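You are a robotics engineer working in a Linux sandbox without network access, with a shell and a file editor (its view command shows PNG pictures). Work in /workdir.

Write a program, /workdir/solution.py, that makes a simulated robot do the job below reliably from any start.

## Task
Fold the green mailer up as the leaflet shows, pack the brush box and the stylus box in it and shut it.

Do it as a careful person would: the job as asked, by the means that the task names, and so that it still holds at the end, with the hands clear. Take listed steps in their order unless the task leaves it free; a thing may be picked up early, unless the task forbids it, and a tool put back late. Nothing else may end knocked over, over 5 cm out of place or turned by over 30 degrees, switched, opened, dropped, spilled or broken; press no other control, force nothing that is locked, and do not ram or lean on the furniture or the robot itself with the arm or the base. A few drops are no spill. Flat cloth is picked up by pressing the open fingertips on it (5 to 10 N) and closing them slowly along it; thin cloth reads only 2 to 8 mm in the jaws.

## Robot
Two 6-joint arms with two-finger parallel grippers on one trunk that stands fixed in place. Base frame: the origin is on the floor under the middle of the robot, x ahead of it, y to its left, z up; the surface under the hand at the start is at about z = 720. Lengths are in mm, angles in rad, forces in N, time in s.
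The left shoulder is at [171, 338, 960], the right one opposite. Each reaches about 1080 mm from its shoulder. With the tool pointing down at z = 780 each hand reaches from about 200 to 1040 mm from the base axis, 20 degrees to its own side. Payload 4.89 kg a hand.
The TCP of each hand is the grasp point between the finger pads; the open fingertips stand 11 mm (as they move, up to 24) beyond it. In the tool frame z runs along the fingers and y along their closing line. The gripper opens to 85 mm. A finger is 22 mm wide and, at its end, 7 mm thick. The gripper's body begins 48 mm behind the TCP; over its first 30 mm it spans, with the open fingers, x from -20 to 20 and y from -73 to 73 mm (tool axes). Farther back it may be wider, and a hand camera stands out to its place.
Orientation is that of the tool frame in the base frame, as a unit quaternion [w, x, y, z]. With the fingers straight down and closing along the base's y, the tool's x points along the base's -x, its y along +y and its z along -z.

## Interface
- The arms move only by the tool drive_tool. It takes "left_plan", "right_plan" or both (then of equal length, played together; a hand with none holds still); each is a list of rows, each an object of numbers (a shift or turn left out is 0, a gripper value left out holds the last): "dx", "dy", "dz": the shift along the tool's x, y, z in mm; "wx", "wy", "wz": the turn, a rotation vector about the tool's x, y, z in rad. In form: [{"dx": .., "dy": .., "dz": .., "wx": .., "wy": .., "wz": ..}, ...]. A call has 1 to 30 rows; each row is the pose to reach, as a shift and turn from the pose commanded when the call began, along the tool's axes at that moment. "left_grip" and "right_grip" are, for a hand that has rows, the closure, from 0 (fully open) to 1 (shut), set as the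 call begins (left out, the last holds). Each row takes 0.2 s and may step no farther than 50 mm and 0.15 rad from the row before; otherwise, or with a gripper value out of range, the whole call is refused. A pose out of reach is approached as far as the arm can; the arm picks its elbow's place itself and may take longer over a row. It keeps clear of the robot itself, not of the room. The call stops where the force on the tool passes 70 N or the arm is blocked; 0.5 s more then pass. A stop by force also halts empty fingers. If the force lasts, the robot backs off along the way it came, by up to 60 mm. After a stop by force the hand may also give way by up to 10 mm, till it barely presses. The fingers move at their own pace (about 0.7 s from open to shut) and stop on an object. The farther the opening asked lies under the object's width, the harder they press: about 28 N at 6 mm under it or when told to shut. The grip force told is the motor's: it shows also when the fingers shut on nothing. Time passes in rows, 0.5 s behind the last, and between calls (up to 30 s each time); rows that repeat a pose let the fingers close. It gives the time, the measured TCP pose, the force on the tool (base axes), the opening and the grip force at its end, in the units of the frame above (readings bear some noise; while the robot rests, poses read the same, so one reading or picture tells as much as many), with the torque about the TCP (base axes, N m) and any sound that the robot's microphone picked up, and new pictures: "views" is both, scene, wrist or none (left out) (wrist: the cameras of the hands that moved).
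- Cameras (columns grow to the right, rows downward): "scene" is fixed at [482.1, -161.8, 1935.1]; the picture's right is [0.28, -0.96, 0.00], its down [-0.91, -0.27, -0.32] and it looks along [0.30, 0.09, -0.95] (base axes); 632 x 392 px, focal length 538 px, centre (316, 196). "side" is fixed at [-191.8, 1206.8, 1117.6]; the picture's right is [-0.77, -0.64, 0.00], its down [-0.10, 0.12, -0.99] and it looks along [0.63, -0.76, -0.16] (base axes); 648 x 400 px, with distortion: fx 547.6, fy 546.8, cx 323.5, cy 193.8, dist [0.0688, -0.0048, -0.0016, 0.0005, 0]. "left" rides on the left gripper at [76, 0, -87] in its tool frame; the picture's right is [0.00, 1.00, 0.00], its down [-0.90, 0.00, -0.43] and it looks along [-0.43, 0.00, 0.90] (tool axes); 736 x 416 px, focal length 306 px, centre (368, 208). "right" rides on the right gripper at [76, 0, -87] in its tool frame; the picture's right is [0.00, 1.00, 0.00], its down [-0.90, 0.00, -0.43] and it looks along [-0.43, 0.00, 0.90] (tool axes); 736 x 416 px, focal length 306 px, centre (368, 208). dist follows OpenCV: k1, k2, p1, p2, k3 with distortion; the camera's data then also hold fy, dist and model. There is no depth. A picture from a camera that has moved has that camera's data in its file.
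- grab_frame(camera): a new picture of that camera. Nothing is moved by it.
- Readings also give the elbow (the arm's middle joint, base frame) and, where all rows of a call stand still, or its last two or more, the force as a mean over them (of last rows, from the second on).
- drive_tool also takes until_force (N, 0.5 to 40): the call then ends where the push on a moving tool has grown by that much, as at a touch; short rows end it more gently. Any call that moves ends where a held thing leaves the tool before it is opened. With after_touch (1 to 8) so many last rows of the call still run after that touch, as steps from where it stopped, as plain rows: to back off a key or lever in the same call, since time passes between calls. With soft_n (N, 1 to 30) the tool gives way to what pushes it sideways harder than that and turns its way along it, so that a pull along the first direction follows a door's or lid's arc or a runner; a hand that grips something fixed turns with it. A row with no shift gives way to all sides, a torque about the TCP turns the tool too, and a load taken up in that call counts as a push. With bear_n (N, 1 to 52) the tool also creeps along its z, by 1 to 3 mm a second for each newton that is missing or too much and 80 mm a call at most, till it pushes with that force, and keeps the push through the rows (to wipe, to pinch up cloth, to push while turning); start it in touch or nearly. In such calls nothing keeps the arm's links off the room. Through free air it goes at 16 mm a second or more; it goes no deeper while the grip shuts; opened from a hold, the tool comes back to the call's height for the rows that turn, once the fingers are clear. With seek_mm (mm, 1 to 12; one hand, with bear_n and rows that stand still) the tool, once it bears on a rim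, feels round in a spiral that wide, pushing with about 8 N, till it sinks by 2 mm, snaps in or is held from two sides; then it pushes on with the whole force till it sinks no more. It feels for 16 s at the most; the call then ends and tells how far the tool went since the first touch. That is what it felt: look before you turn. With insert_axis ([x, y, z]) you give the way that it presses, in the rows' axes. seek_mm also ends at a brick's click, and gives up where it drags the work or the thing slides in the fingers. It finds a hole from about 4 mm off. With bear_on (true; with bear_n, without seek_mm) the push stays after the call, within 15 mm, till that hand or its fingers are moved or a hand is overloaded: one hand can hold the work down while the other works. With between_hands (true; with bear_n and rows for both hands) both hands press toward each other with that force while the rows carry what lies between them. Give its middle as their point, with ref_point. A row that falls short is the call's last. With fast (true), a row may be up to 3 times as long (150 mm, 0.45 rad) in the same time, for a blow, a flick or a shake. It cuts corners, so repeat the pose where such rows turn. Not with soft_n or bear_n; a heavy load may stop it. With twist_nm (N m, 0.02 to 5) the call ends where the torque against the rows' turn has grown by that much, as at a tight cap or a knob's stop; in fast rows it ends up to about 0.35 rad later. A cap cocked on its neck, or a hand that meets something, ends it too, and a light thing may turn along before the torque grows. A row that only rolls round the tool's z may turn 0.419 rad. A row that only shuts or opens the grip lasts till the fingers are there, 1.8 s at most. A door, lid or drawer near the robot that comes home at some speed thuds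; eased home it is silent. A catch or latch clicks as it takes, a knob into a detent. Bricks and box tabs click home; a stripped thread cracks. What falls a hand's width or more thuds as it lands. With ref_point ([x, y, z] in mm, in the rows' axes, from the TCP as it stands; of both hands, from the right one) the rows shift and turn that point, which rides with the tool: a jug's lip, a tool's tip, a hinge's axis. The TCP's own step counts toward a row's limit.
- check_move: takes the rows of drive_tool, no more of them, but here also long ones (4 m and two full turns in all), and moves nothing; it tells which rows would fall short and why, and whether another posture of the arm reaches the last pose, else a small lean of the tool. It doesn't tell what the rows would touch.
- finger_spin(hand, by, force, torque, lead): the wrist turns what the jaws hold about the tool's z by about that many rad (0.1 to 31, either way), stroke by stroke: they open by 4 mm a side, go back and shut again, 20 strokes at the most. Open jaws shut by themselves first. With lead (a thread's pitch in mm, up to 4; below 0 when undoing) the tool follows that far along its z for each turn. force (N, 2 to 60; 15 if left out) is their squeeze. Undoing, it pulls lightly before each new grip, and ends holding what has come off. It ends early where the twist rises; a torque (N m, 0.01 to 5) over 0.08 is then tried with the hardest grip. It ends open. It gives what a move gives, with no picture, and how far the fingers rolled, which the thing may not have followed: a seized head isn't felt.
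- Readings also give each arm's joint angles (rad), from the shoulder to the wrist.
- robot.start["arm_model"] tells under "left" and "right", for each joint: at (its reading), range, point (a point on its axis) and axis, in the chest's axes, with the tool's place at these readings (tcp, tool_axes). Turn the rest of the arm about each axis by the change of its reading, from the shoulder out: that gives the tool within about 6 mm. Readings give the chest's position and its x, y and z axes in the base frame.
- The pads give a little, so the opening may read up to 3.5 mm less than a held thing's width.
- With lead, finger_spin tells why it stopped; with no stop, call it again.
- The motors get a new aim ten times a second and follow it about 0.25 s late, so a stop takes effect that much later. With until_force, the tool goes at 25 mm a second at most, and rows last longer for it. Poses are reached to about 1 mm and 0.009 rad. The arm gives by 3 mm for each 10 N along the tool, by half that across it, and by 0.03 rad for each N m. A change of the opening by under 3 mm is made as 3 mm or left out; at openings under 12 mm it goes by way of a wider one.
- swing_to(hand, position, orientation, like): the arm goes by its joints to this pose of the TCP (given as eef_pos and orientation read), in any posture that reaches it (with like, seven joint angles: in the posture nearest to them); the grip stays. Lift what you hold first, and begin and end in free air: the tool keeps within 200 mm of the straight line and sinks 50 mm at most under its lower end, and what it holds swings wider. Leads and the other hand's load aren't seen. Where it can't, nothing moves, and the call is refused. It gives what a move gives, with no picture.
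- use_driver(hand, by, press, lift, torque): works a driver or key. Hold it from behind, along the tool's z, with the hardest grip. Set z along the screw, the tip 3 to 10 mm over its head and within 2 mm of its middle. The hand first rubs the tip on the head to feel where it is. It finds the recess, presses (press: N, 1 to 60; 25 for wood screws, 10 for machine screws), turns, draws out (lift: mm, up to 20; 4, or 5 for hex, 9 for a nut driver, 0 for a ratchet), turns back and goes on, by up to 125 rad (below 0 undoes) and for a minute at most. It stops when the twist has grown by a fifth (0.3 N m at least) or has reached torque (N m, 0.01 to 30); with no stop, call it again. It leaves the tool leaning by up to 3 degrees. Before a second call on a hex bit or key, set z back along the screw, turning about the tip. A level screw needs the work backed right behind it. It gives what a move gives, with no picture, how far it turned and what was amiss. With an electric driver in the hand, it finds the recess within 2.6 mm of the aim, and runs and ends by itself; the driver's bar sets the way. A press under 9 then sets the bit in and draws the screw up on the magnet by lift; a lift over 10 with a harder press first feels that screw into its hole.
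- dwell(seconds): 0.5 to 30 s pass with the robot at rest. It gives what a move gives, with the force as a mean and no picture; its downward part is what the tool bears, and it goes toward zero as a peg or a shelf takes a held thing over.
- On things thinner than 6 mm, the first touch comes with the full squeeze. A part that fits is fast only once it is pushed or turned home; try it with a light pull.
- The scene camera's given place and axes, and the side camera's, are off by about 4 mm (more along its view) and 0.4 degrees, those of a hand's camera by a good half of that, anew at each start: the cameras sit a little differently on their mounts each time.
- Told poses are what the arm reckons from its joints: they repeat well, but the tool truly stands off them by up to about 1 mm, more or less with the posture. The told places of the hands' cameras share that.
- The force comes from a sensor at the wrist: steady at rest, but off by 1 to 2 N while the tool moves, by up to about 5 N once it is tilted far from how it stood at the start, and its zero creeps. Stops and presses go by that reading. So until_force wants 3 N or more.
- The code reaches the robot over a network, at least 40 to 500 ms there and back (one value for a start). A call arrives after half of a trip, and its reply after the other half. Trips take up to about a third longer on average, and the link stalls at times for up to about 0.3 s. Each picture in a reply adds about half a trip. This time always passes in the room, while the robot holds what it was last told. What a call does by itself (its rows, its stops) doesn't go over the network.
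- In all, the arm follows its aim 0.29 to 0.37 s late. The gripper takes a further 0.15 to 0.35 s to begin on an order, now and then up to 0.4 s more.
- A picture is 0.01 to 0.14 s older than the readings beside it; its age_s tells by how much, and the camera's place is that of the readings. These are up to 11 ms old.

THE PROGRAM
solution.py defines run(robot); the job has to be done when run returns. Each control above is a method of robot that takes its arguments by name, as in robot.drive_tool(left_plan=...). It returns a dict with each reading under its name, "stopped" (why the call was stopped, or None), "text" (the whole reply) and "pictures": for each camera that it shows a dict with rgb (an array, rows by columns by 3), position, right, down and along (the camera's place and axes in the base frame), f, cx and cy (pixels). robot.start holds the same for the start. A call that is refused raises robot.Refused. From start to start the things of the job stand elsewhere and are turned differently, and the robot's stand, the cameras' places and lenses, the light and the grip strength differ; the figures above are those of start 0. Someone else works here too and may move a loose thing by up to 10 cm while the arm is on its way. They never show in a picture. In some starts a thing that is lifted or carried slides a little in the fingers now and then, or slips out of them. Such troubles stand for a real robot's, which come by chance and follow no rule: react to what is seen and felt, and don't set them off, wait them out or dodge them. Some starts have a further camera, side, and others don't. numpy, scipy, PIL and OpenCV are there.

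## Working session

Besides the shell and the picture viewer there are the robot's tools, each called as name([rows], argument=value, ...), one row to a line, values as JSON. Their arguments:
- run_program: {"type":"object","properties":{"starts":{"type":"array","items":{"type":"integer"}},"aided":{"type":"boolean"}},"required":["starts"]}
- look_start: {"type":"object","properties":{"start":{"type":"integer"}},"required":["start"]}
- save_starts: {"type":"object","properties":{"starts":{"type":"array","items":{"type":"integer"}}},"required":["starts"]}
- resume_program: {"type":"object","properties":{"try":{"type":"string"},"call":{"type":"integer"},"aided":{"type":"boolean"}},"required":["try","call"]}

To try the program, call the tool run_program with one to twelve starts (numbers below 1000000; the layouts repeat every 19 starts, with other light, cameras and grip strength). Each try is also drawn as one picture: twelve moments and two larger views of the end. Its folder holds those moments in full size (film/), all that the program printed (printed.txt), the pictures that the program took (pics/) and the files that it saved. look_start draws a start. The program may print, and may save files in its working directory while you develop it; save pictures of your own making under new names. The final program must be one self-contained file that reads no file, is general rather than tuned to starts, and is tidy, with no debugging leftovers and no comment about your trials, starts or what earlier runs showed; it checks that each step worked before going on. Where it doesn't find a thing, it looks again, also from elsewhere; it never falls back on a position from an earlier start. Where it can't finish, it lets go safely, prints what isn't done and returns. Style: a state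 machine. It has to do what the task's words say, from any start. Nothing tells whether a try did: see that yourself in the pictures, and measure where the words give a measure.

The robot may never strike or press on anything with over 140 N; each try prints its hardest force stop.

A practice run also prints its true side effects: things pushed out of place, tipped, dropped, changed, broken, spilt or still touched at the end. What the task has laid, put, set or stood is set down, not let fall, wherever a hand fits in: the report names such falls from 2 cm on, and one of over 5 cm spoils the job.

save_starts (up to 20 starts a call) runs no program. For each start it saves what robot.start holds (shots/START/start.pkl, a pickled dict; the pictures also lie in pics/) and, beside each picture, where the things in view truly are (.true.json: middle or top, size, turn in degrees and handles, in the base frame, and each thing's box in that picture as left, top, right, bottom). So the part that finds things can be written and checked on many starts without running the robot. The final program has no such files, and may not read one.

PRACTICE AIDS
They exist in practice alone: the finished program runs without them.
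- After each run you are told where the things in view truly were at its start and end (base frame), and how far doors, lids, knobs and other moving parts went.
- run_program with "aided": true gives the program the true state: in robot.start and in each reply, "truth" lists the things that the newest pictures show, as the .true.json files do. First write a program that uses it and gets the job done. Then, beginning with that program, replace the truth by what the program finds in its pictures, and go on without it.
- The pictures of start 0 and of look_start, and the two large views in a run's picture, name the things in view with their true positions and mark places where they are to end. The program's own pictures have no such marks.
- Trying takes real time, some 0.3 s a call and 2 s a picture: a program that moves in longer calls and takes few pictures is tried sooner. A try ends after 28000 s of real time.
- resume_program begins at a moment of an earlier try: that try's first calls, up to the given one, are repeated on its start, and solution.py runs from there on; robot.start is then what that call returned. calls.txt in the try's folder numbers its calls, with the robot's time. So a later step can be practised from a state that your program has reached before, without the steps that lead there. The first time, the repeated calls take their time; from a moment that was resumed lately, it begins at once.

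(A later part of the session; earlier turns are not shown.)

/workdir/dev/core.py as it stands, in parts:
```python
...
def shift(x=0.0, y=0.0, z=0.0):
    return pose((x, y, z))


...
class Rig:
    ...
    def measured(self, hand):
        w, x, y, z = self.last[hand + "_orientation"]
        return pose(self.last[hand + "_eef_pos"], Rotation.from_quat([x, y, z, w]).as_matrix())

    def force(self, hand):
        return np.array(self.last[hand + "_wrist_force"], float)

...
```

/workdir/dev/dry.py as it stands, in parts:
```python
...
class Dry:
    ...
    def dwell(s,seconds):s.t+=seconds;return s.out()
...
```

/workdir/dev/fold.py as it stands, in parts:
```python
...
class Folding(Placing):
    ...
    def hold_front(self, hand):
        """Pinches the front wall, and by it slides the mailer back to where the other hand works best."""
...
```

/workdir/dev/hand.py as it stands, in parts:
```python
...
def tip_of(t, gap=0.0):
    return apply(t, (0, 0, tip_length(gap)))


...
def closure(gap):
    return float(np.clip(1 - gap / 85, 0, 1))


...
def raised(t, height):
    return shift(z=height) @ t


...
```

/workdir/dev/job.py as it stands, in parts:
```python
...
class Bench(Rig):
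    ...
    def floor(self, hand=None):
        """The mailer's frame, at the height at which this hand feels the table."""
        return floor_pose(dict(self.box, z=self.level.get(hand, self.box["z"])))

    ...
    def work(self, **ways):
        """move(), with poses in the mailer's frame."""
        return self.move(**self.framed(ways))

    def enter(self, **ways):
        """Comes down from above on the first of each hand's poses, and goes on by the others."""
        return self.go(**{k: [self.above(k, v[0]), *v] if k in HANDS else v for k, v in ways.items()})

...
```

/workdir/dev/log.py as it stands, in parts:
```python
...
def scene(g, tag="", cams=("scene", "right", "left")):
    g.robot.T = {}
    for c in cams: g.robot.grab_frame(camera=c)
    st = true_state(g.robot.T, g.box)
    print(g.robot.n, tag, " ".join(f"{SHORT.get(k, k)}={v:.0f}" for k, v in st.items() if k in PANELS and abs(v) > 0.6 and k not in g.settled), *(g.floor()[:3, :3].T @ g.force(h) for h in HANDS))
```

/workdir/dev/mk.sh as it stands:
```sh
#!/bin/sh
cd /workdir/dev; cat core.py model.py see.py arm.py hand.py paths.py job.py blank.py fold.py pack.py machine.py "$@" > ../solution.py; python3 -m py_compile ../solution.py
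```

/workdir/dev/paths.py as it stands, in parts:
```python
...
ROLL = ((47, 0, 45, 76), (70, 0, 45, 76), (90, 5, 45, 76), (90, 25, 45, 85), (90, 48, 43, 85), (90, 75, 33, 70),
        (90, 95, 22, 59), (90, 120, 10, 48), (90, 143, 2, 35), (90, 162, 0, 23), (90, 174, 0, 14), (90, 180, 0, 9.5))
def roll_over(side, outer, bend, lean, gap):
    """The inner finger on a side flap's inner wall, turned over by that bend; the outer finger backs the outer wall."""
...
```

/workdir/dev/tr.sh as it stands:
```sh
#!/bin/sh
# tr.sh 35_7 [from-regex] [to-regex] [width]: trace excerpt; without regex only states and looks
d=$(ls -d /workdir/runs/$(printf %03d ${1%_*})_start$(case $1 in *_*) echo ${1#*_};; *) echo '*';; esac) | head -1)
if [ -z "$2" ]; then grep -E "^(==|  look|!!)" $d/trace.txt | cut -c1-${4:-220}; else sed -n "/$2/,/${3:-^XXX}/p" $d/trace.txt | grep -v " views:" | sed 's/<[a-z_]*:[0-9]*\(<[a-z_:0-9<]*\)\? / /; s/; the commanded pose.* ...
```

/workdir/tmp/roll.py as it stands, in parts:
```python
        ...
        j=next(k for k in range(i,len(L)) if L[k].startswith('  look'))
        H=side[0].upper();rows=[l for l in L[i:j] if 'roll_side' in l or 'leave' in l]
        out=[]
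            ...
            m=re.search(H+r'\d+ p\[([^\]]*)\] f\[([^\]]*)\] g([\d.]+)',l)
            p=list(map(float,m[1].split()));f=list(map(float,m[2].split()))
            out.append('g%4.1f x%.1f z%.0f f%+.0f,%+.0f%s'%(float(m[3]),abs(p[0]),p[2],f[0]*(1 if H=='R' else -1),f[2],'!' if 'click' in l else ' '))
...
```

```bash
cd /workdir; sed -i "s/            p=list(map(float,m\[1\].split()))/            if not m:out.append('-');continue\n            p=list(map(float,m[1].split()))/" tmp/roll.py; python3 tmp/roll.py 047 | sort -k3,3 -s | grep -v " 3[01] "; cd dev; cat rs.py; cat > h1.py <<'E'
def HOOK(g):
    side = "right"
    def where(tag):
        gap, gf, f, p = g.gap(side), g.last[side + "_grip_force"], g.floor()[:3, :3].T @ g.force(side), tip_of(np.linalg.inv(g.floor()) @ g.measured(side), g.gap(side))
        print(tag, "t%.1f g%.1f F%.0f" % (g.last["time_s"], gap, gf), p, f, "clicks", g.clicks)
    g.hold_front("left")
    way = [roll_over(side, *stage) for stage in ROLL]
    g.enter(**{side: [shift(35) @ way[0], way[0]], side + "_grip": closure(ROLL[0][3])})
    for stage, t, after in zip(ROLL, way, way[1:] + way[-1:]):
        g.work(**{side: [t, t, t, after], side + "_grip": closure(stage[3] if stage[3] > 10 else 3)}, step=12, rest=1)
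        if stage[1] > 140: where(stage[1])
    for i in range(5):
        g.dwell(1); where("wait")
    scene(g)
    return True
E
python3 rs.py 47_39 "roll the right side" "" h1.py
```

```text
047 32 L g22.8 x81.0 z20 f-3,+4  | g18.3 x82.8 z20 f-4,+4  | g 9.2 x85.6 z19 f+2,+5  . . ex+1.3 +1.9 lo=90 lt=79 li=100 F=90 B=84
# usage: rs.py RUN CALL|statename[#k] [STOP_AT] [extra files] -> builds solution.py resuming there; prints the call
import sys,glob,subprocess,os
run=sorted(glob.glob('/workdir/runs/%03d_start%s'%(int(sys.argv[1].split('_')[0]),(sys.argv[1].split('_')+['*'])[1])))[0]
rows=[eval(l) for l in open(run+'/states.txt')]
key,_,k=sys.argv[2].partition('#')
m=[r for r in rows if str(r['n'])==key or r['state']==key][int(k or 1)-1]
open('/workdir/dev/_res.py','w').write('RESUME = %r\nSTOP_AT = %r\n'%(m,sys.argv[3] if len(sys.argv)>3 and sys.argv[3] else None))
subprocess.run(['/workdir/dev/mk.sh','log.py','_res.py',*sys.argv[4:]])
print(os.path.basename(run),m['n'],m['state'])
047_start39 192 roll the right sideTraceback (most recent call last):
  File "/workdir/tmp/roll.py", line 20, in <module>
    print(d[5:8]+d[14:].rjust(3),H,' | '.join(out[:3]),'!' if '!' in out[3] else '.','!' if '!' in out[4] else '.','ex%+.1f %+.1f'%(ex0,ex),*re.findall(side[0]+r'[oti]=\d+',L[j]),*re.findall(r' ([FB]=\d+)',prev))
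                                                                     ~~~^^^
IndexError: list index out of range
```

```bash
cd /workdir; sed -i "s/rows=\[l for l in L\[i:j\] if 'roll_side' in l or 'leave' in l\]/rows=[l for l in L[i:j] if ' p[' in l]/" tmp/roll.py; python3 tmp/roll.py 047 2>&1 | sort -k3,3 -s | grep -v " 3[012] "
```

```text
                                                                     ~~~^^^
    print(d[5:8]+d[14:].rjust(3),H,' | '.join(out[:3]),'!' if '!' in out[3] else '.','!' if '!' in out[4] else '.','ex%+.1f %+.1f'%(ex0,ex),*re.findall(side[0]+r'[oti]=\d+',L[j]),*re.findall(r' ([FB]=\d+)',prev))
IndexError: list index out of range
  File "/workdir/tmp/roll.py", line 20, in <module>
Traceback (most recent call last):
```

resume_program(try="047_start39", call=192, aided=true)

```text
start 39: the program ran to its end; ended at 655 s after 22 calls; force stops 0; side effects: post box front is still touched; post box right side is still touched; post box right inner is still touched; picture: runs/048_start39/film.png
truly, at the start (base frame, mm): green mailer middle [828.0, 85.0, 721.0], turned 84.0 degrees; brush box middle [874.0, -218.0, 729.0], turned 16.0 degrees; green mailer inside top [824.0, 85.0, 723.0], turned 84.0 degrees; stylus box middle [871.0, 349.0, 729.0], turned -108.0 degrees; green mailer right lid wing middle [680.0, 200.0, 721.0], turned to 0.0 degrees (shut 90.0, open 0.0); green mailer right back ear middle [761.0, 200.0, 721.0], turned to 0.0 degrees (shut 90.0, open 0.0); green mailer right inner wall middle [848.0, 265.0, 721.0], turned to -0.0 degrees (shut 90.0, open 0.0); green mailer right wall top middle [844.0, 234.0, 721.0], turned to -0.0 degrees (shut 90.0, open 0.0); blue shorts middle [926.0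, 533.0, 752.0], its own corners (two of the hem, then the upper outer ends) [[913.0, 487.0, 721.0], [1039.0, 499.0, 721.0], [1045.0, 607.0, 726.0], [913.0, 633.0, 723.0]], the middle of its top edge [1003.0, 558.0, 721.0], 18% lying open; green mailer right outer wall middle [841.0, 202.0, 721.0], turned to -0.0 degrees (shut 90.0, open 0.0); green mailer left lid wing middle [658.0, 5.0, 721.0], turned to 0.0 degrees (shut 90.0, open 0.0); green mailer left back ear middle [737.0, -13.0, 721.0], turned to 0.0 degrees (shut 90.0, open 0.0); green mailer left inner wall middle [808.0, -95.0, 721.0], turned to -0.0 degrees (shut 90.0, open 0.0); green mailer tuck flap middle [594.0, 111.0, 721.0], turned to -0.0 degrees (shut 90.0, open 0.0); green mailer lid middle [669.0, 103.0, 721.0], turned to -0.0 degrees (shut 90.0, open 0.0); green mailer left wall top middle [811.0, -64.0, 721.0], turned to -0.0 degrees (shut 90.0, open 0.0)
truly, at the end (base frame, mm): green mailer middle [679.0, -24.0, 721.0], turned -58.0 degrees; brush box middle [667.0, -401.0, 729.0], turned 15.0 degrees; green mailer inside top [682.0, -22.0, 723.0], turned -58.0 degrees; stylus box middle [871.0, 349.0, 729.0], turned -108.0 degrees; green mailer right inner wall middle [720.0, -91.0, 753.0], turned to 99.6 degrees (shut 90.0, open 0.0); green mailer right outer wall middle [726.0, -99.0, 751.0], turned to 89.4 degrees (shut 90.0, open 0.0); green mailer right wall top middle [724.0, -97.0, 780.0], turned to 73.3 degrees (shut 90.0, open 0.0); green mailer right front ear middle [699.0, -112.0, 749.0], turned to 89.4 degrees (shut 90.0, open 0.0); green mailer right back ear middle [749.0, -81.0, 750.0], turned to 89.4 degrees (shut 90.0, open 0.0); green mailer front wall middle [635.0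, -51.0, 750.0], turned to 89.7 degrees (shut 90.0, open 0.0); green mailer left front ear middle [609.0, 33.0, 749.0], turned to 89.4 degrees (shut 90.0, open 0.0); green mailer left wall top middle [634.0, 49.0, 779.0], turned to 94.0 degrees (shut 90.0, open 0.0); green mailer left inner wall middle [636.0, 45.0, 751.0], turned to 85.3 degrees (shut 90.0, open 0.0); green mailer left outer wall middle [632.0, 51.0, 751.0], turned to 89.5 degrees (shut 90.0, open 0.0); green mailer left back ear middle [659.0, 64.0, 750.0], turned to 89.4 degrees (shut 90.0, open 0.0); green mailer right lid wing middle [784.0, -74.0, 829.0], turned to 0.0 degrees (shut 90.0, open 0.0)
truly, parts that move: green mailer right lid wing turns from 90 (shut) to 0 (open) degrees: 0 at the start, 0 to 0 on the way, 0 at the end; green mailer right back ear turns from 90 (shut) to 0 (open) degrees: 0 at the start, -22.8 to 152.1 on the way, 89.4 at the end; green mailer right inner wall turns from 90 (shut) to 0 (open) degrees: -0 at the start, -0 to 99.6 on the way, 99.6 at the end; green mailer right wall top turns from 90 (shut) to 0 (open) degrees: -0 at the start, -0.4 to 98.3 on the way, 73.3 at the end; green mailer right outer wall turns from 90 (shut) to 0 (open) degrees: -0 at the start, -0 to 90.5 on the way, 89.4 at the end; green mailer left lid wing turns from 90 (shut) to 0 (open) degrees: 0 at the start, -1.1 to 2.1 on the way, 1 at the end; green mailer left back ear turns from 90 (shut) to 0 (open) degrees: 0 at the start, -22.8 to 151.7 on the way, 89.4 at the end; green mailer left inner wall turns from 90 (shut) to 0 (open) degrees: -0 at the start, -0 to 109.7 on the way, 85.3 at the end
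143 t637.2 g35.3 F1 [ 78.2 -10.2  21.6] [-1.   0.4  1.2] clicks 1
162 t639.5 g23.9 F3 [80.5 -9.7 19.1] [-3.6  0.6  2.4] clicks 1
174 t642.5 g19.6 F14 [ 82.9 -10.2  19.2] [-5.4  0.3  4.2] clicks 1
180 t644.4 g17.3 F21 [ 83.8 -10.2  19.4] [-1.8  0.4  5. ] clicks 1
wait t646.2 g16.7 F20 [ 84.  -10.2  19.4] [-1.1  0.5  5. ] clicks 1
wait t648.0 g16.0 F19 [ 84.3 -10.2  19.3] [-0.6  0.3  5. ] clicks 1
wait t649.8 g15.7 F18 [ 84.6 -10.4  19.5] [-0.2  0.2  5. ] clicks 1
wait t651.5 g15.1 F17 [ 84.6 -10.4  19.5] [ 0.6 -0.5  4.6] clicks 1
wait t653.3 g14.8 F16 [ 84.8 -10.3  19.5] [ 0.7 -0.6  4.4] clicks 1
214  F=90 rfe=89 rbe=89 ro=89 rt=73 ri=99 [3.5 1.1 2.4] [ 0.7 -0.6  4.4]
```

```bash
cd /workdir/dev; cat > h1.py <<'E'
def HOOK(g):
    side = "right"
    def where(tag):
        gap, gf, f, p = g.gap(side), g.last[side + "_grip_force"], g.floor()[:3, :3].T @ g.force(side), tip_of(np.linalg.inv(g.floor()) @ g.measured(side), g.gap(side))
        print(tag, "t%.1f g%.1f F%.0f" % (g.last["time_s"], gap, gf), p, f, "clicks", g.clicks)
    g.hold_front("left")
    way = [roll_over(side, *stage) for stage in ROLL]
    g.enter(**{side: [shift(35) @ way[0], way[0]], side + "_grip": closure(ROLL[0][3])})
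    for stage, t, after in zip(ROLL, way, way[1:] + way[-1:]):
        g.work(**{side: [t, t, t, after], side + "_grip": closure(stage[3] if stage[3] > 10 else 3)}, step=12, rest=1)
        if stage[1] > 140: where(stage[1])
    for i in range(2):
        g.work(right=way[-1], right_grip=1, rest=5); where("shut")
    for i in range(2):
        if g.gap(side) < 11: break
        g.work(right=way[-1], right_grip=closure(g.gap(side) + 4), rest=3); where("ease")
        g.work(right=way[-1], right_grip=1, rest=6); where("shut")
    scene(g)
    return True
E
python3 rs.py 47_39 "roll the right side" "" h1.py; cd ..; python3 - <<'E'
import re
s=open('tmp/roll.py').read()
s=s.replace("rows=[l for l in L[i:j] if ' p[' in l]","rows=[l for l in L[i:j] if re.search(H+r'\\d+ p\\[',l)]")
open('tmp/roll.py','w').write(s)
E
sed -n "/== roll the left side #1/,/== seat/p" runs/047_start33/trace.txt | cut -c1-150 | tail -12
```

```text
047_start39 192 roll the right side
145 t505.6 roll_side:1297 L6 p[-68.4 -10.2  49.7] f[0.3 1.  1.1] g70.4 R0 p[ 31.4 -52.1  31.4] f[-0.7  1.5  7. ] g2.8
146 t508.2 roll_side:1297 L6 p[-68.3 -11.   38.3] f[ 0.2 -0.2  1.3] g59.6 R0 p[ 31.4 -52.1  31.4] f[-1.   1.2  6.7] g2.8
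147 t510.8 roll_side:1297 L6 p[-72.9 -11.4  28.3] f[1.2 0.7 1.4] g48.1 R0 p[ 31.4 -52.1  31.4] f[-0.6  1.   7.3] g2.8
148 t513.5 roll_side:1297 L5 p[-78.4 -11.   22.5] f[1.8 0.4 0.4] g35.2 STOP stopped in row 5 (left hand): the held thing left the tool; the commanded 
149 t514.6 roll_side:1297 L1 p[-79.1 -10.3  20.9] f[ 1.6 -0.4  1.4] g35.2 R1 p[ 31.3 -52.2  31.4] f[-1.  -0.5  5.3] g2.8
150 t517.0 roll_side:1297 L5 p[-81.1 -10.4  18.4] f[5.6 1.4 0.4] g23.9 R0 p[ 30.7 -52.1  31.4] f[-3.  -0.4  5.4] g2.8
151 t519.4 roll_side:1297 L5 p[-83.   -9.4  18.7] f[4.4 0.2 3.5] g18.9 R0 p[ 30.7 -51.9  31.2] f[-3.   0.1  4.7] g2.8
152 t521.6 roll_side:1297 L5 p[-86.   -9.3  18.5] f[-2.1  0.6  5.3] g9.7
153 t524.3 roll_side:1298 L5 p[-86.1  -9.6  19.5] f[0.8 1.1 0. ] g32.4 R0 p[ 31.7 -52.1  31.4] f[ 0.4 -0.3  4.1] g2.8
154 t528.9 leave:940<roll_side:1300 L18 p[-135.3  -65.6  290.6] f[ 0.5  1.1 -0.4] g32.4 R0 p[ 31.7 -52.1  31.4] f[0.6 0.1 4.5] g2.8
  look(0.2s) 154: F=90(-1) B=85(-2) lid=-8(+3) lfe=90(+1) lo=90(+0) lt=79(+11) li=100(-10) rfe=92(-2) rbe=89(-2) x=679(+1.1) y=-25(-0.3) yaw=-58(-0.1)
== seat the left side #1 call 154 t529
```

resume_program(try="047_start39", call=192, aided=true)

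```text
start 39: the program ran to its end; ended at 651 s after 19 calls; force stops 0; side effects: post box front is still touched; post box right side is still touched; post box right inner is still touched; picture: runs/049_start39/film.png
truly, at the start (base frame, mm): green mailer middle [828.0, 85.0, 721.0], turned 84.0 degrees; brush box middle [874.0, -218.0, 729.0], turned 16.0 degrees; green mailer inside top [824.0, 85.0, 723.0], turned 84.0 degrees; stylus box middle [871.0, 349.0, 729.0], turned -108.0 degrees; green mailer right lid wing middle [680.0, 200.0, 721.0], turned to 0.0 degrees (shut 90.0, open 0.0); green mailer right back ear middle [761.0, 200.0, 721.0], turned to 0.0 degrees (shut 90.0, open 0.0); green mailer right inner wall middle [848.0, 265.0, 721.0], turned to -0.0 degrees (shut 90.0, open 0.0); green mailer right wall top middle [844.0, 234.0, 721.0], turned to -0.0 degrees (shut 90.0, open 0.0); blue shorts middle [926.0, 533.0, 752.0], its own corners (two of the hem, then the upper outer ends) [[913.0, 487.0, 721.0], [1039.0, 499.0, 721.0], [1045.0, 607.0, 726.0], [913.0, 633.0, 723.0]], the middle of its top edge [1003.0, 558.0, 721.0], 18% lying open; green mailer right outer wall middle [841.0, 202.0, 721.0], turned to -0.0 degrees (shut 90.0, open 0.0); green mailer left lid wing middle [658.0, 5.0, 721.0], turned to 0.0 degrees (shut 90.0, open 0.0); green mailer left back ear middle [737.0, -13.0, 721.0], turned to 0.0 degrees (shut 90.0, open 0.0); green mailer left inner wall middle [808.0, -95.0, 721.0], turned to -0.0 degrees (shut 90.0, open 0.0); green mailer tuck flap middle [594.0, 111.0, 721.0], turned to -0.0 degrees (shut 90.0, open 0.0); green mailer lid middle [669.0, 103.0, 721.0], turned to -0.0 degrees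 (shut 90.0, open 0.0); green mailer left wall top middle [811.0, -64.0, 721.0], turned to -0.0 degrees (shut 90.0, open 0.0)
truly, at the end (base frame, mm): green mailer middle [678.0, -23.0, 722.0], turned -58.0 degrees; brush box middle [667.0, -401.0, 729.0], turned 15.0 degrees; green mailer inside top [681.0, -21.0, 723.0], turned -58.0 degrees; stylus box middle [871.0, 349.0, 729.0], turned -108.0 degrees; green mailer right inner wall middle [721.0, -92.0, 753.0], turned to 107.2 degrees (shut 90.0, open 0.0); green mailer right outer wall middle [724.0, -98.0, 751.0], turned to 90.0 degrees (shut 90.0, open 0.0); green mailer right wall top middle [723.0, -95.0, 781.0], turned to 73.0 degrees (shut 90.0, open 0.0); green mailer right front ear middle [698.0, -110.0, 749.0], turned to 89.5 degrees (shut 90.0, open 0.0); green mailer right back ear middle [748.0, -79.0, 750.0], turned to 89.5 degrees (shut 90.0, open 0.0); green mailer front wall middle [634.0, -50.0, 750.0], turned to 89.6 degrees (shut 90.0, open 0.0); green mailer left wall top middle [632.0, 49.0, 779.0], turned to 94.0 degrees (shut 90.0, open 0.0); green mailer left inner wall middle [634.0, 46.0, 751.0], turned to 85.3 degrees (shut 90.0, open 0.0); green mailer left outer wall middle [631.0, 52.0, 751.0], turned to 89.5 degrees (shut 90.0, open 0.0); green mailer left back ear middle [658.0, 65.0, 750.0], turned to 89.4 degrees (shut 90.0, open 0.0); green mailer right lid wing middle [783.0, -73.0, 829.0], turned to 0.0 degrees (shut 90.0, open 0.0); green mailer back wall middle [722.0, 5.0, 751.0], turned to 88.6 degrees (shut 90.0, open 0.0)
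truly, parts that move: green mailer right lid wing turns from 90 (shut) to 0 (open) degrees: 0 at the start, 0 to 0 on the way, 0 at the end; green mailer right back ear turns from 90 (shut) to 0 (open) degrees: 0 at the start, 0 to 90.1 on the way, 89.5 at the end; green mailer right inner wall turns from 90 (shut) to 0 (open) degrees: -0 at the start, -0 to 107.8 on the way, 107.2 at the end; green mailer right wall top turns from 90 (shut) to 0 (open) degrees: -0 at the start, -0 to 98.5 on the way, 73 at the end; green mailer right outer wall turns from 90 (shut) to 0 (open) degrees: -0 at the start, -0 to 90.5 on the way, 90 at the end; green mailer left lid wing turns from 90 (shut) to 0 (open) degrees: 0 at the start, 0 to 1 on the way, 1 at the end; green mailer left back ear turns from 90 (shut) to 0 (open) degrees: 0 at the start, 0 to 89.4 on the way, 89.4 at the end; green mailer left inner wall turns from 90 (shut) to 0 (open) degrees: -0 at the start, -0 to 85.3 on the way, 85.3 at the end
143 t636.7 g35.3 F1 [ 78.3 -10.5  20.7] [-0.2  0.7  2.1] clicks 1
162 t640.5 g24.5 F3 [80.9 -9.7 18.9] [-6.3 -2.4  2.6] clicks 1
174 t643.4 g17.3 F10 [83.6 -9.8 19.2] [-4.8  0.   4.5] clicks 1
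180 t645.5 g9.2 F21 [85.9 -9.9 19.3] [ 0.9 -0.9  3.5] clicks 1
shut t647.6 g9.2 F21 [85.7 -9.8 19.3] [ 0.4 -2.2  5.2] clicks 1
shut t649.7 g9.2 F21 [ 85.6 -10.   19.2] [ 0.6 -0.1  3.8] clicks 1
211  F=90 B=89 lid=-10 rfe=90 rbe=90 ro=90 rt=73 ri=107 [1.8 2.4 0.9] [ 0.6 -0.1  3.8]
```

```bash
cd /workdir/dev; cat > h1.py <<'E'
def HOOK(g):
    side = "right"
    def where(tag):
        gap, gf, f, p = g.gap(side), g.last[side + "_grip_force"], g.floor()[:3, :3].T @ g.force(side), tip_of(np.linalg.inv(g.floor()) @ g.measured(side), g.gap(side))
        print(tag, "t%.1f g%.1f F%.0f" % (g.last["time_s"], gap, gf), p, f, "clicks", g.clicks)
    t = roll_over(side, *ROLL[-1]); g.aim["right"] = g.floor("right") @ t
    where("begin")
    g.work(right=t, right_grip=1, rest=5); where("shut")
    for i in range(2):
        if g.gap(side) < 11: break
        g.work(right=raised(t, 2.5 * (i + 1)), rest=4); where("up")
    for i in range(2):
        if g.gap(side) < 11: break
        g.work(right=t, right_grip=closure(g.gap(side) + 4), rest=3); where("ease")
        g.work(right=t, right_grip=1, rest=6); where("shut")
    return True
E
python3 rs.py 47_39 "roll the right side" "" h1.py; sed -n 205,208p ../runs/047_start39/calls.txt | cut -c1-120
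```

```text
047_start39 192 roll the right side
205 643.2 s drive_tool
206 645.3 s drive_tool
207 647.6 s drive_tool
208 652.1 s drive_tool
```

resume_program(try="047_start39", call=206)

```text
start 39: the program ran to its end; ended at 650 s after 2 calls; force stops 0; side effects: post box front is still touched; post box right side is still touched; post box right inner is still touched; picture: runs/050_start39/film.png
truly, at the start (base frame, mm): green mailer middle [828.0, 85.0, 721.0], turned 84.0 degrees; brush box middle [874.0, -218.0, 729.0], turned 16.0 degrees; green mailer inside top [824.0, 85.0, 723.0], turned 84.0 degrees; stylus box middle [871.0, 349.0, 729.0], turned -108.0 degrees; green mailer right lid wing middle [680.0, 200.0, 721.0], turned to 0.0 degrees (shut 90.0, open 0.0); green mailer right back ear middle [761.0, 200.0, 721.0], turned to 0.0 degrees (shut 90.0, open 0.0); green mailer right inner wall middle [848.0, 265.0, 721.0], turned to -0.0 degrees (shut 90.0, open 0.0); green mailer right wall top middle [844.0, 234.0, 721.0], turned to -0.0 degrees (shut 90.0, open 0.0); blue shorts middle [926.0, 533.0, 752.0], its own corners (two of the hem, then the upper outer ends) [[913.0, 487.0, 721.0], [1039.0, 499.0, 721.0], [1045.0, 607.0, 726.0], [913.0, 633.0, 723.0]], the middle of its top edge [1003.0, 558.0, 721.0], 18% lying open; green mailer right outer wall middle [841.0, 202.0, 721.0], turned to -0.0 degrees (shut 90.0, open 0.0); green mailer left lid wing middle [658.0, 5.0, 721.0], turned to 0.0 degrees (shut 90.0, open 0.0); green mailer left back ear middle [737.0, -13.0, 721.0], turned to 0.0 degrees (shut 90.0, open 0.0); green mailer left inner wall middle [808.0, -95.0, 721.0], turned to -0.0 degrees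 (shut 90.0, open 0.0); green mailer tuck flap middle [594.0, 111.0, 721.0], turned to -0.0 degrees (shut 90.0, open 0.0); green mailer lid middle [669.0, 103.0, 721.0], turned to -0.0 degrees (shut 90.0, open 0.0); green mailer left wall top middle [811.0, -64.0, 721.0], turned to -0.0 degrees (shut 90.0, open 0.0)
truly, at the end (base frame, mm): green mailer middle [678.0, -23.0, 722.0], turned -58.0 degrees; brush box middle [667.0, -401.0, 729.0], turned 15.0 degrees; green mailer inside top [682.0, -21.0, 723.0], turned -58.0 degrees; stylus box middle [871.0, 349.0, 729.0], turned -108.0 degrees; green mailer right inner wall middle [721.0, -93.0, 754.0], turned to 109.4 degrees (shut 90.0, open 0.0); green mailer right outer wall middle [725.0, -98.0, 751.0], turned to 90.1 degrees (shut 90.0, open 0.0); green mailer right wall top middle [723.0, -95.0, 781.0], turned to 70.8 degrees (shut 90.0, open 0.0); green mailer right front ear middle [698.0, -111.0, 749.0], turned to 89.6 degrees (shut 90.0, open 0.0); green mailer right back ear middle [748.0, -80.0, 750.0], turned to 89.6 degrees (shut 90.0, open 0.0); green mailer front wall middle [634.0, -50.0, 750.0], turned to 89.8 degrees (shut 90.0, open 0.0); green mailer left wall top middle [633.0, 49.0, 779.0], turned to 94.0 degrees (shut 90.0, open 0.0); green mailer left inner wall middle [635.0, 46.0, 751.0], turned to 85.3 degrees (shut 90.0, open 0.0); green mailer left outer wall middle [631.0, 52.0, 751.0], turned to 89.5 degrees (shut 90.0, open 0.0); green mailer left back ear middle [658.0, 65.0, 750.0], turned to 89.4 degrees (shut 90.0, open 0.0); green mailer right lid wing middle [783.0, -73.0, 829.0], turned to 0.0 degrees (shut 90.0, open 0.0); green mailer back wall middle [722.0, 5.0, 751.0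], turned to 88.6 degrees (shut 90.0, open 0.0)
truly, parts that move: green mailer right lid wing turns from 90 (shut) to 0 (open) degrees: 0 at the start, 0 to 0 on the way, 0 at the end; green mailer right back ear turns from 90 (shut) to 0 (open) degrees: 0 at the start, 0 to 90.1 on the way, 89.6 at the end; green mailer right inner wall turns from 90 (shut) to 0 (open) degrees: -0 at the start, -0 to 109.4 on the way, 109.4 at the end; green mailer right wall top turns from 90 (shut) to 0 (open) degrees: -0 at the start, -0 to 98.3 on the way, 70.8 at the end; green mailer right outer wall turns from 90 (shut) to 0 (open) degrees: -0 at the start, -0 to 90.5 on the way, 90.1 at the end; green mailer left lid wing turns from 90 (shut) to 0 (open) degrees: 0 at the start, 0 to 1 on the way, 1 at the end; green mailer left back ear turns from 90 (shut) to 0 (open) degrees: 0 at the start, 0 to 89.4 on the way, 89.4 at the end; green mailer left inner wall turns from 90 (shut) to 0 (open) degrees: -0 at the start, -0 to 85.3 on the way, 85.3 at the end
begin t645.3 g17.3 F22 [83.6 -9.8 19.9] [-0.9  0.2  4.8] clicks 1
shut t647.4 g16.4 F20 [83.8 -9.8 19.9] [-0.7 -0.2  5.7] clicks 1
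up t649.9 g9.2 F24 [ 85.8 -10.   19.7] [ 3.3  1.6 -0.5] clicks 1
```

```bash
cd /workdir/dev; for s in 37 39; do echo "#### $s"; ./tr.sh 47_$s "== roll the right side #2" "== \(roll the right side #3\|lift the right side #3\)" 250 | sed 's/L0 p.*g2\.[0-9] //; s/roll_side:[0-9]*//' | head -48; done
```

```text
#### 37
== roll the right side #2 call 204 t640
205 t644.3 enter:936 R16 p[193.5  -5.8  37.8] f[ 0.8  2.  -1.2] g76.0
206 t646.8  R8 p[157.2  -5.9  60.9] f[ 1.2  2.5 -0.8] g76.0
207 t649.2  R8 p[116.8  -6.5  77.1] f[ 0.6  2.  -0.9] g76.0
208 t651.2  R6 p[102.   -6.3  67.6] f[ 0.9  2.2 -0.3] g76.0
209 t653.5  R6 p[84.6 -7.4 64.3] f[ 1.2  2.3 -0.8] g85.1
210 t655.6  R6 p[74. -8. 59.] f[1.6 1.4 0. ] g85.1
211 t658.0  R6 p[68.2 -8.2 48.9] f[ 1.8  0.6 -0.3] g70.5
212 t660.5  R6 p[68.7 -9.3 37.8] f[ 0.9 -0.  -0.6] g59.7
213 t663.7  R6 p[71.8 -8.5 33. ] f[-2.5 -2.2  8.7] g54.0
214 t665.7  R5 p[73.8 -8.6 30.9] f[-13.3  -1.5  13.5] g53.2
215 t667.6  L0 p[-27.6 -51.5  30.2] f[13.3  2.2  1.4] g3.2 R5 p[76.1 -9.  26.8] f[-18.3  -2.3  11.6] g52.1
216 t669.5  L0 p[-26.9 -51.3  30.2] f[16.1  3.1  0.7] g3.2 R5 p[76.8 -9.4 24.6] f[-20.9  -3.2   9.5] g51.1
217 t672.6  L0 p[-26.2 -51.4  30.4] f[17.   2.5  1.2] g3.2 R5 p[ 77.6 -10.5  20.3] f[-18.2  -4.    1.6] g48.1
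218 t676.2  L0 p[-31.9 -52.5  30.7] f[-2.  -2.6  4.7] g3.2 R5 p[73.5 -9.8 17. ] f[2.7 1.9 0.1] g36.9
219 t678.2 leave:940 R18 p[ 85.6  -9.4 130.3] f[ 0.6  0.2 -0.3] g31.9 STOP row 4 (right hand): the held thing left the tool
220 t682.1 leave:940 L15 p[-30.7 -51.5  31.6] f[ 1.  -1.4  5.7] g2.9 R15 p[135.2 -65.9 290.9] f[0.4 0.8 0.1] g31.9
  look(1.1s) 221: F=90(+1) B=89(-1) lid=-9(+2) lt=94(-4) li=85(+5) rfe=89(-0) rbe=89(-7) ri=78(+12) x=684(-4.9) y=-31(+13.6) yaw=-57(+1.5) tilt=14(-14) tuck=?(0) ro=?(90) rt=?(90)
== seat the right side #2 call 221 t682
222 t686.9 enter:936 R12 p[82.2 -7.3 84.3] f[1.9 0.1 3.3] g0.0
223 t688.3 press:949 L0 p[-32.  -54.4  27.4] f[-2.2 -2.1 -3. ] g3.2 R3 p[81.7 -7.5 69.8] f[2.4 0.1 3.7] g0.0
224 t690.6 press:951 L0 p[-32.  -53.9  27.1] f[-1.5  0.6 -4.6] g3.2 R7 p[82.6 -7.8 63.3] f[ 1.8 -5.4 24.3] g0.0
225 t692.0 press:956 R3 p[82.3 -7.6 63.2] f[ 0.7 -5.8 30.9] g0.0
226 t695.9 leave:940 R15 p[134.8 -66.2 289.5] f[ 0.7  0.6 -0.5] g0.0
  look(0.2s) 226: F=89(-1) B=89(-1) lid=-9(-0) lt=94(-4) li=85(+5) rfe=93(-4) rbe=91(-8) ri=78(-38) x=682(+1.3) y=-27(+1.9) yaw=-58(-1.1) tuck=?(0) ro=?(50) rt=?(38)
== roll the right side #3 call 226 t696
#### 39
== roll the right side #2 call 208 t652
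209 t656.6 enter:936 R16 p[193.5  -6.6  37.4] f[-0.6  2.1  1.7] g76.9
210 t659.1  R8 p[157.4  -6.4  60.4] f[0.1 2.2 1.4] g76.9
211 t661.6  R8 p[116.9  -7.   76.4] f[0.4 2.6 1.8] g76.9
212 t663.7  R6 p[102.1  -6.4  66.9] f[-0.   2.2  2.2] g76.9
213 t666.2  R6 p[84.4 -7.5 63.8] f[0.2 1.9 2. ] g85.1
214 t668.3  R6 p[73.9 -8.3 58.5] f[0.2 1.1 1.2] g85.1
215 t670.8  R6 p[67.9 -9.2 48.6] f[1.4 1.4 0.7] g70.4
216 t674.1  R6 p[69.4 -9.9 38.8] f[1.8 1.  0.8] g63.2 STOP row 6 (right hand): the held thing left the tool
217 t675.3  L1 p[-30.5 -52.8  29.5] f[-2.5  0.7  0.3] g2.9 R1 p[68.6 -9.8 39.1] f[1.9 0.7 3. ] g62.8
218 t677.8  R6 p[74.9 -9.5 33.4] f[ 3.6 -2.9  9.6] g58.9
219 t679.7  R5 p[78.7 -9.4 31.5] f[-1.5 -3.  15.8] g59.2
220 t681.6  R5 p[79.2 -9.1 29.9] f[-8.1 -2.2 17.3] g59.2
221 t683.5  R5 p[80.1 -9.3 29.8] f[-11.4  -2.9  16.4] g59.2
222 t685.4  R5 p[80.2 -9.3 29.8] f[-11.3  -2.9  16.5] g59.2
223 t688.2  R5 p[79.8 -9.6 30.3] f[-1.4 -0.9  2.4] g58.9
224 t690.8 leave:940 R18 p[ 89.5 -13.8 249.4] f[0.2 0.8 0.2] g32.0 STOP row 7 (right hand): the held thing left the tool
225 t694.3 leave:940 L12 p[-27.3 -51.6  37.7] f[ 2.4  1.  15.9] g3.2 R12 p[134.4 -66.4 290.1] f[0.2 0.9 0.4] g32.0
  look(1.1s) 226: F=89(+1) B=89(-1) lid=-9(+1) lt=94(-4) li=86(+4) rfe=73(+15) rt=24(+66) ri=54(+36) x=684(-6.5) y=-32(+10.5) yaw=-57(-2.0) tilt=51(-51) tuck=?(0) rbe=?(85) ro=?(90)
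!! the mailer does not show where it should
227 t699.0 recover:1603 L5 p[-27.8 -51.6  38.3] f[ 0.5  0.9 -1.3] g28.1 R5 p[134.7 -65.6 290.1] f[0.4 0.9 0.1] g32.0
228 t700.9 recover:1604 L5 p[-60.  -52.7  92.9] f[ 0.7  1.1 -1.8] g28.1 R5 p[134.7 -65.4 290. ] f[0.2 0.8 0.1] g32.0
229 t702.6 recover:1605 L4 p[-58.3 -51.6 236.9] f[ 0.9  0.7 -2. ] g28.1 R4 p[134.7 -65.5 290. ] f[0.6 0.4 0.4] g32.0
230 t704.9 leave:940 L7 p[-134.7  -65.4  282.6] f[0.7 0.3 0. ] g28.1 R7 p[134.9 -65.6 291.2] f[0.2 0.3 0. ] g32.0
  look(8.2s) 231: lid=-9(+2) tuck=-0(-2) lt=94(-4) li=86(+4) rfe=74(+14) rbe=87(-0) rt=24(+73) ri=54(-74) x=685(+1.6) y=-50(-0.7) yaw=-67(+0.1) B=?(88) F=?(88) ro=?(10)
== lift the right side #2 call 231 t705
232 t717.1 enter:936 L12 p[-33.  -50.8  32.3] f[-0.4  0.9 -1.4] g30.8
233 t720.5 hold:968 L7 p[-32.8 -50.5  32.6] f[-0.9  0.4  1.5] g3.2
234 t721.8 hold:971 L2 p[-32.8 -50.5  32.7] f[-0.7  0.3  5.4] g2.9
235 t723.9 hold_front:1262 L6 p[-31.3 -50.7  32.4] f[ 2.6 -0.1  4.3] g3.2
  look(0.1s) 236: F=90(-1) B=89(-1) lid=-9(+3) lt=94(-4) li=86(+4) rfe=74(+12) rbe=87(+0) ro=12(-7) x=679(+1.2) y=-23(-0.8) yaw=-58(+0.1) tuck=?(-1) rt=?(98) ri=?(-18)
237 t728.0 enter:936 R13 p[227.7 -19.5  16.6] f[1.3 0.5 0.4] g0.0
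238 t729.2 lift_edge:1186 R2 p[227.7 -19.8   7.5] f[0.9 0.4 0.8] g0.0
239 t731.4 lift_edge:1190 L6 p[-32.6 -52.   32.2] f[-1.6 -0.4  5.7] g2.9 R6 p[216.9 -19.6   7. ] f[0.9 0.1 0. ] g0.0
240 t733.0 lift_edge:1190 L4 p[-30.6 -52.   32.2] f[-1.7  0.7  4.8] g2.9 R4 p[213.7 -19.3   7.1] f[1.1 0.6 0.4] g0.0
241 t734.8 lift_edge:1190 L4 p[-30.1 -52.   32.1] f[-2.6  0.1  6.7] g2.9 R4 p[210.6 -19.3   6. ] f[ 1.   0.3 -0.1] g0.0
242 t736.5 lift_edge:1190 L4 p[-28.5 -51.9  31.9] f[-3.1  1.   6.8] g2.9 R4 p[207.9 -19.1   6.3] f[1.1 0.3 0.1] g0.0
243 t738.1 lift_edge:1190 L4 p[-27.4 -52.   32.2] f[-1.8  1.   5.7] g2.9 R4 p[204.7 -19.6   5.8] f[ 0.6  0.4 -0.1] g0.0
!! the edge of the card was not felt
244 t740.9 recover:1603 L5 p[-27.8 -52.1  32.7] f[ 0.1  1.  -1.8] g28.1 R5 p[204.6 -19.5   5.5] f[ 0.7  0.3 -0.3] g0.0
245 t742.8 recover:1604 L5 p[-57.  -52.8  92.7] f[ 0.4  0.6 -1.7] g28.1 R5 p[204.6 -19.5  75.5] f[ 0.2  0.3 -0.1] g0.0
246 t744.7 recover:1605 L5 p[-56.4 -52.  242.5] f[ 0.5  1.1 -2. ] g28.1 R5 p[204.9 -20.3 244.6] f[ 0.4  0.9 -0.3] g0.0
247 t747.0 leave:940 L7 p[-133.   -66.3  288.4] f[ 1.1  0.  -0.6] g28.1 R7 p[135.  -66.3 289.6] f[0.5 0.8 0.5] g0.0
  look(4.0s) 247: lid=-9(+3) tuck=-0(-1) lt=94(-4) li=86(+4) rfe=75(+8) rbe=87(-1) ri=54(-71) x=681(+0.7) y=-28(+0.9) yaw=-58(-0.1) B=?(88) F=?(89) ro=?(2) rt=?(98)
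== lift the right side #3 call 247 t747
```

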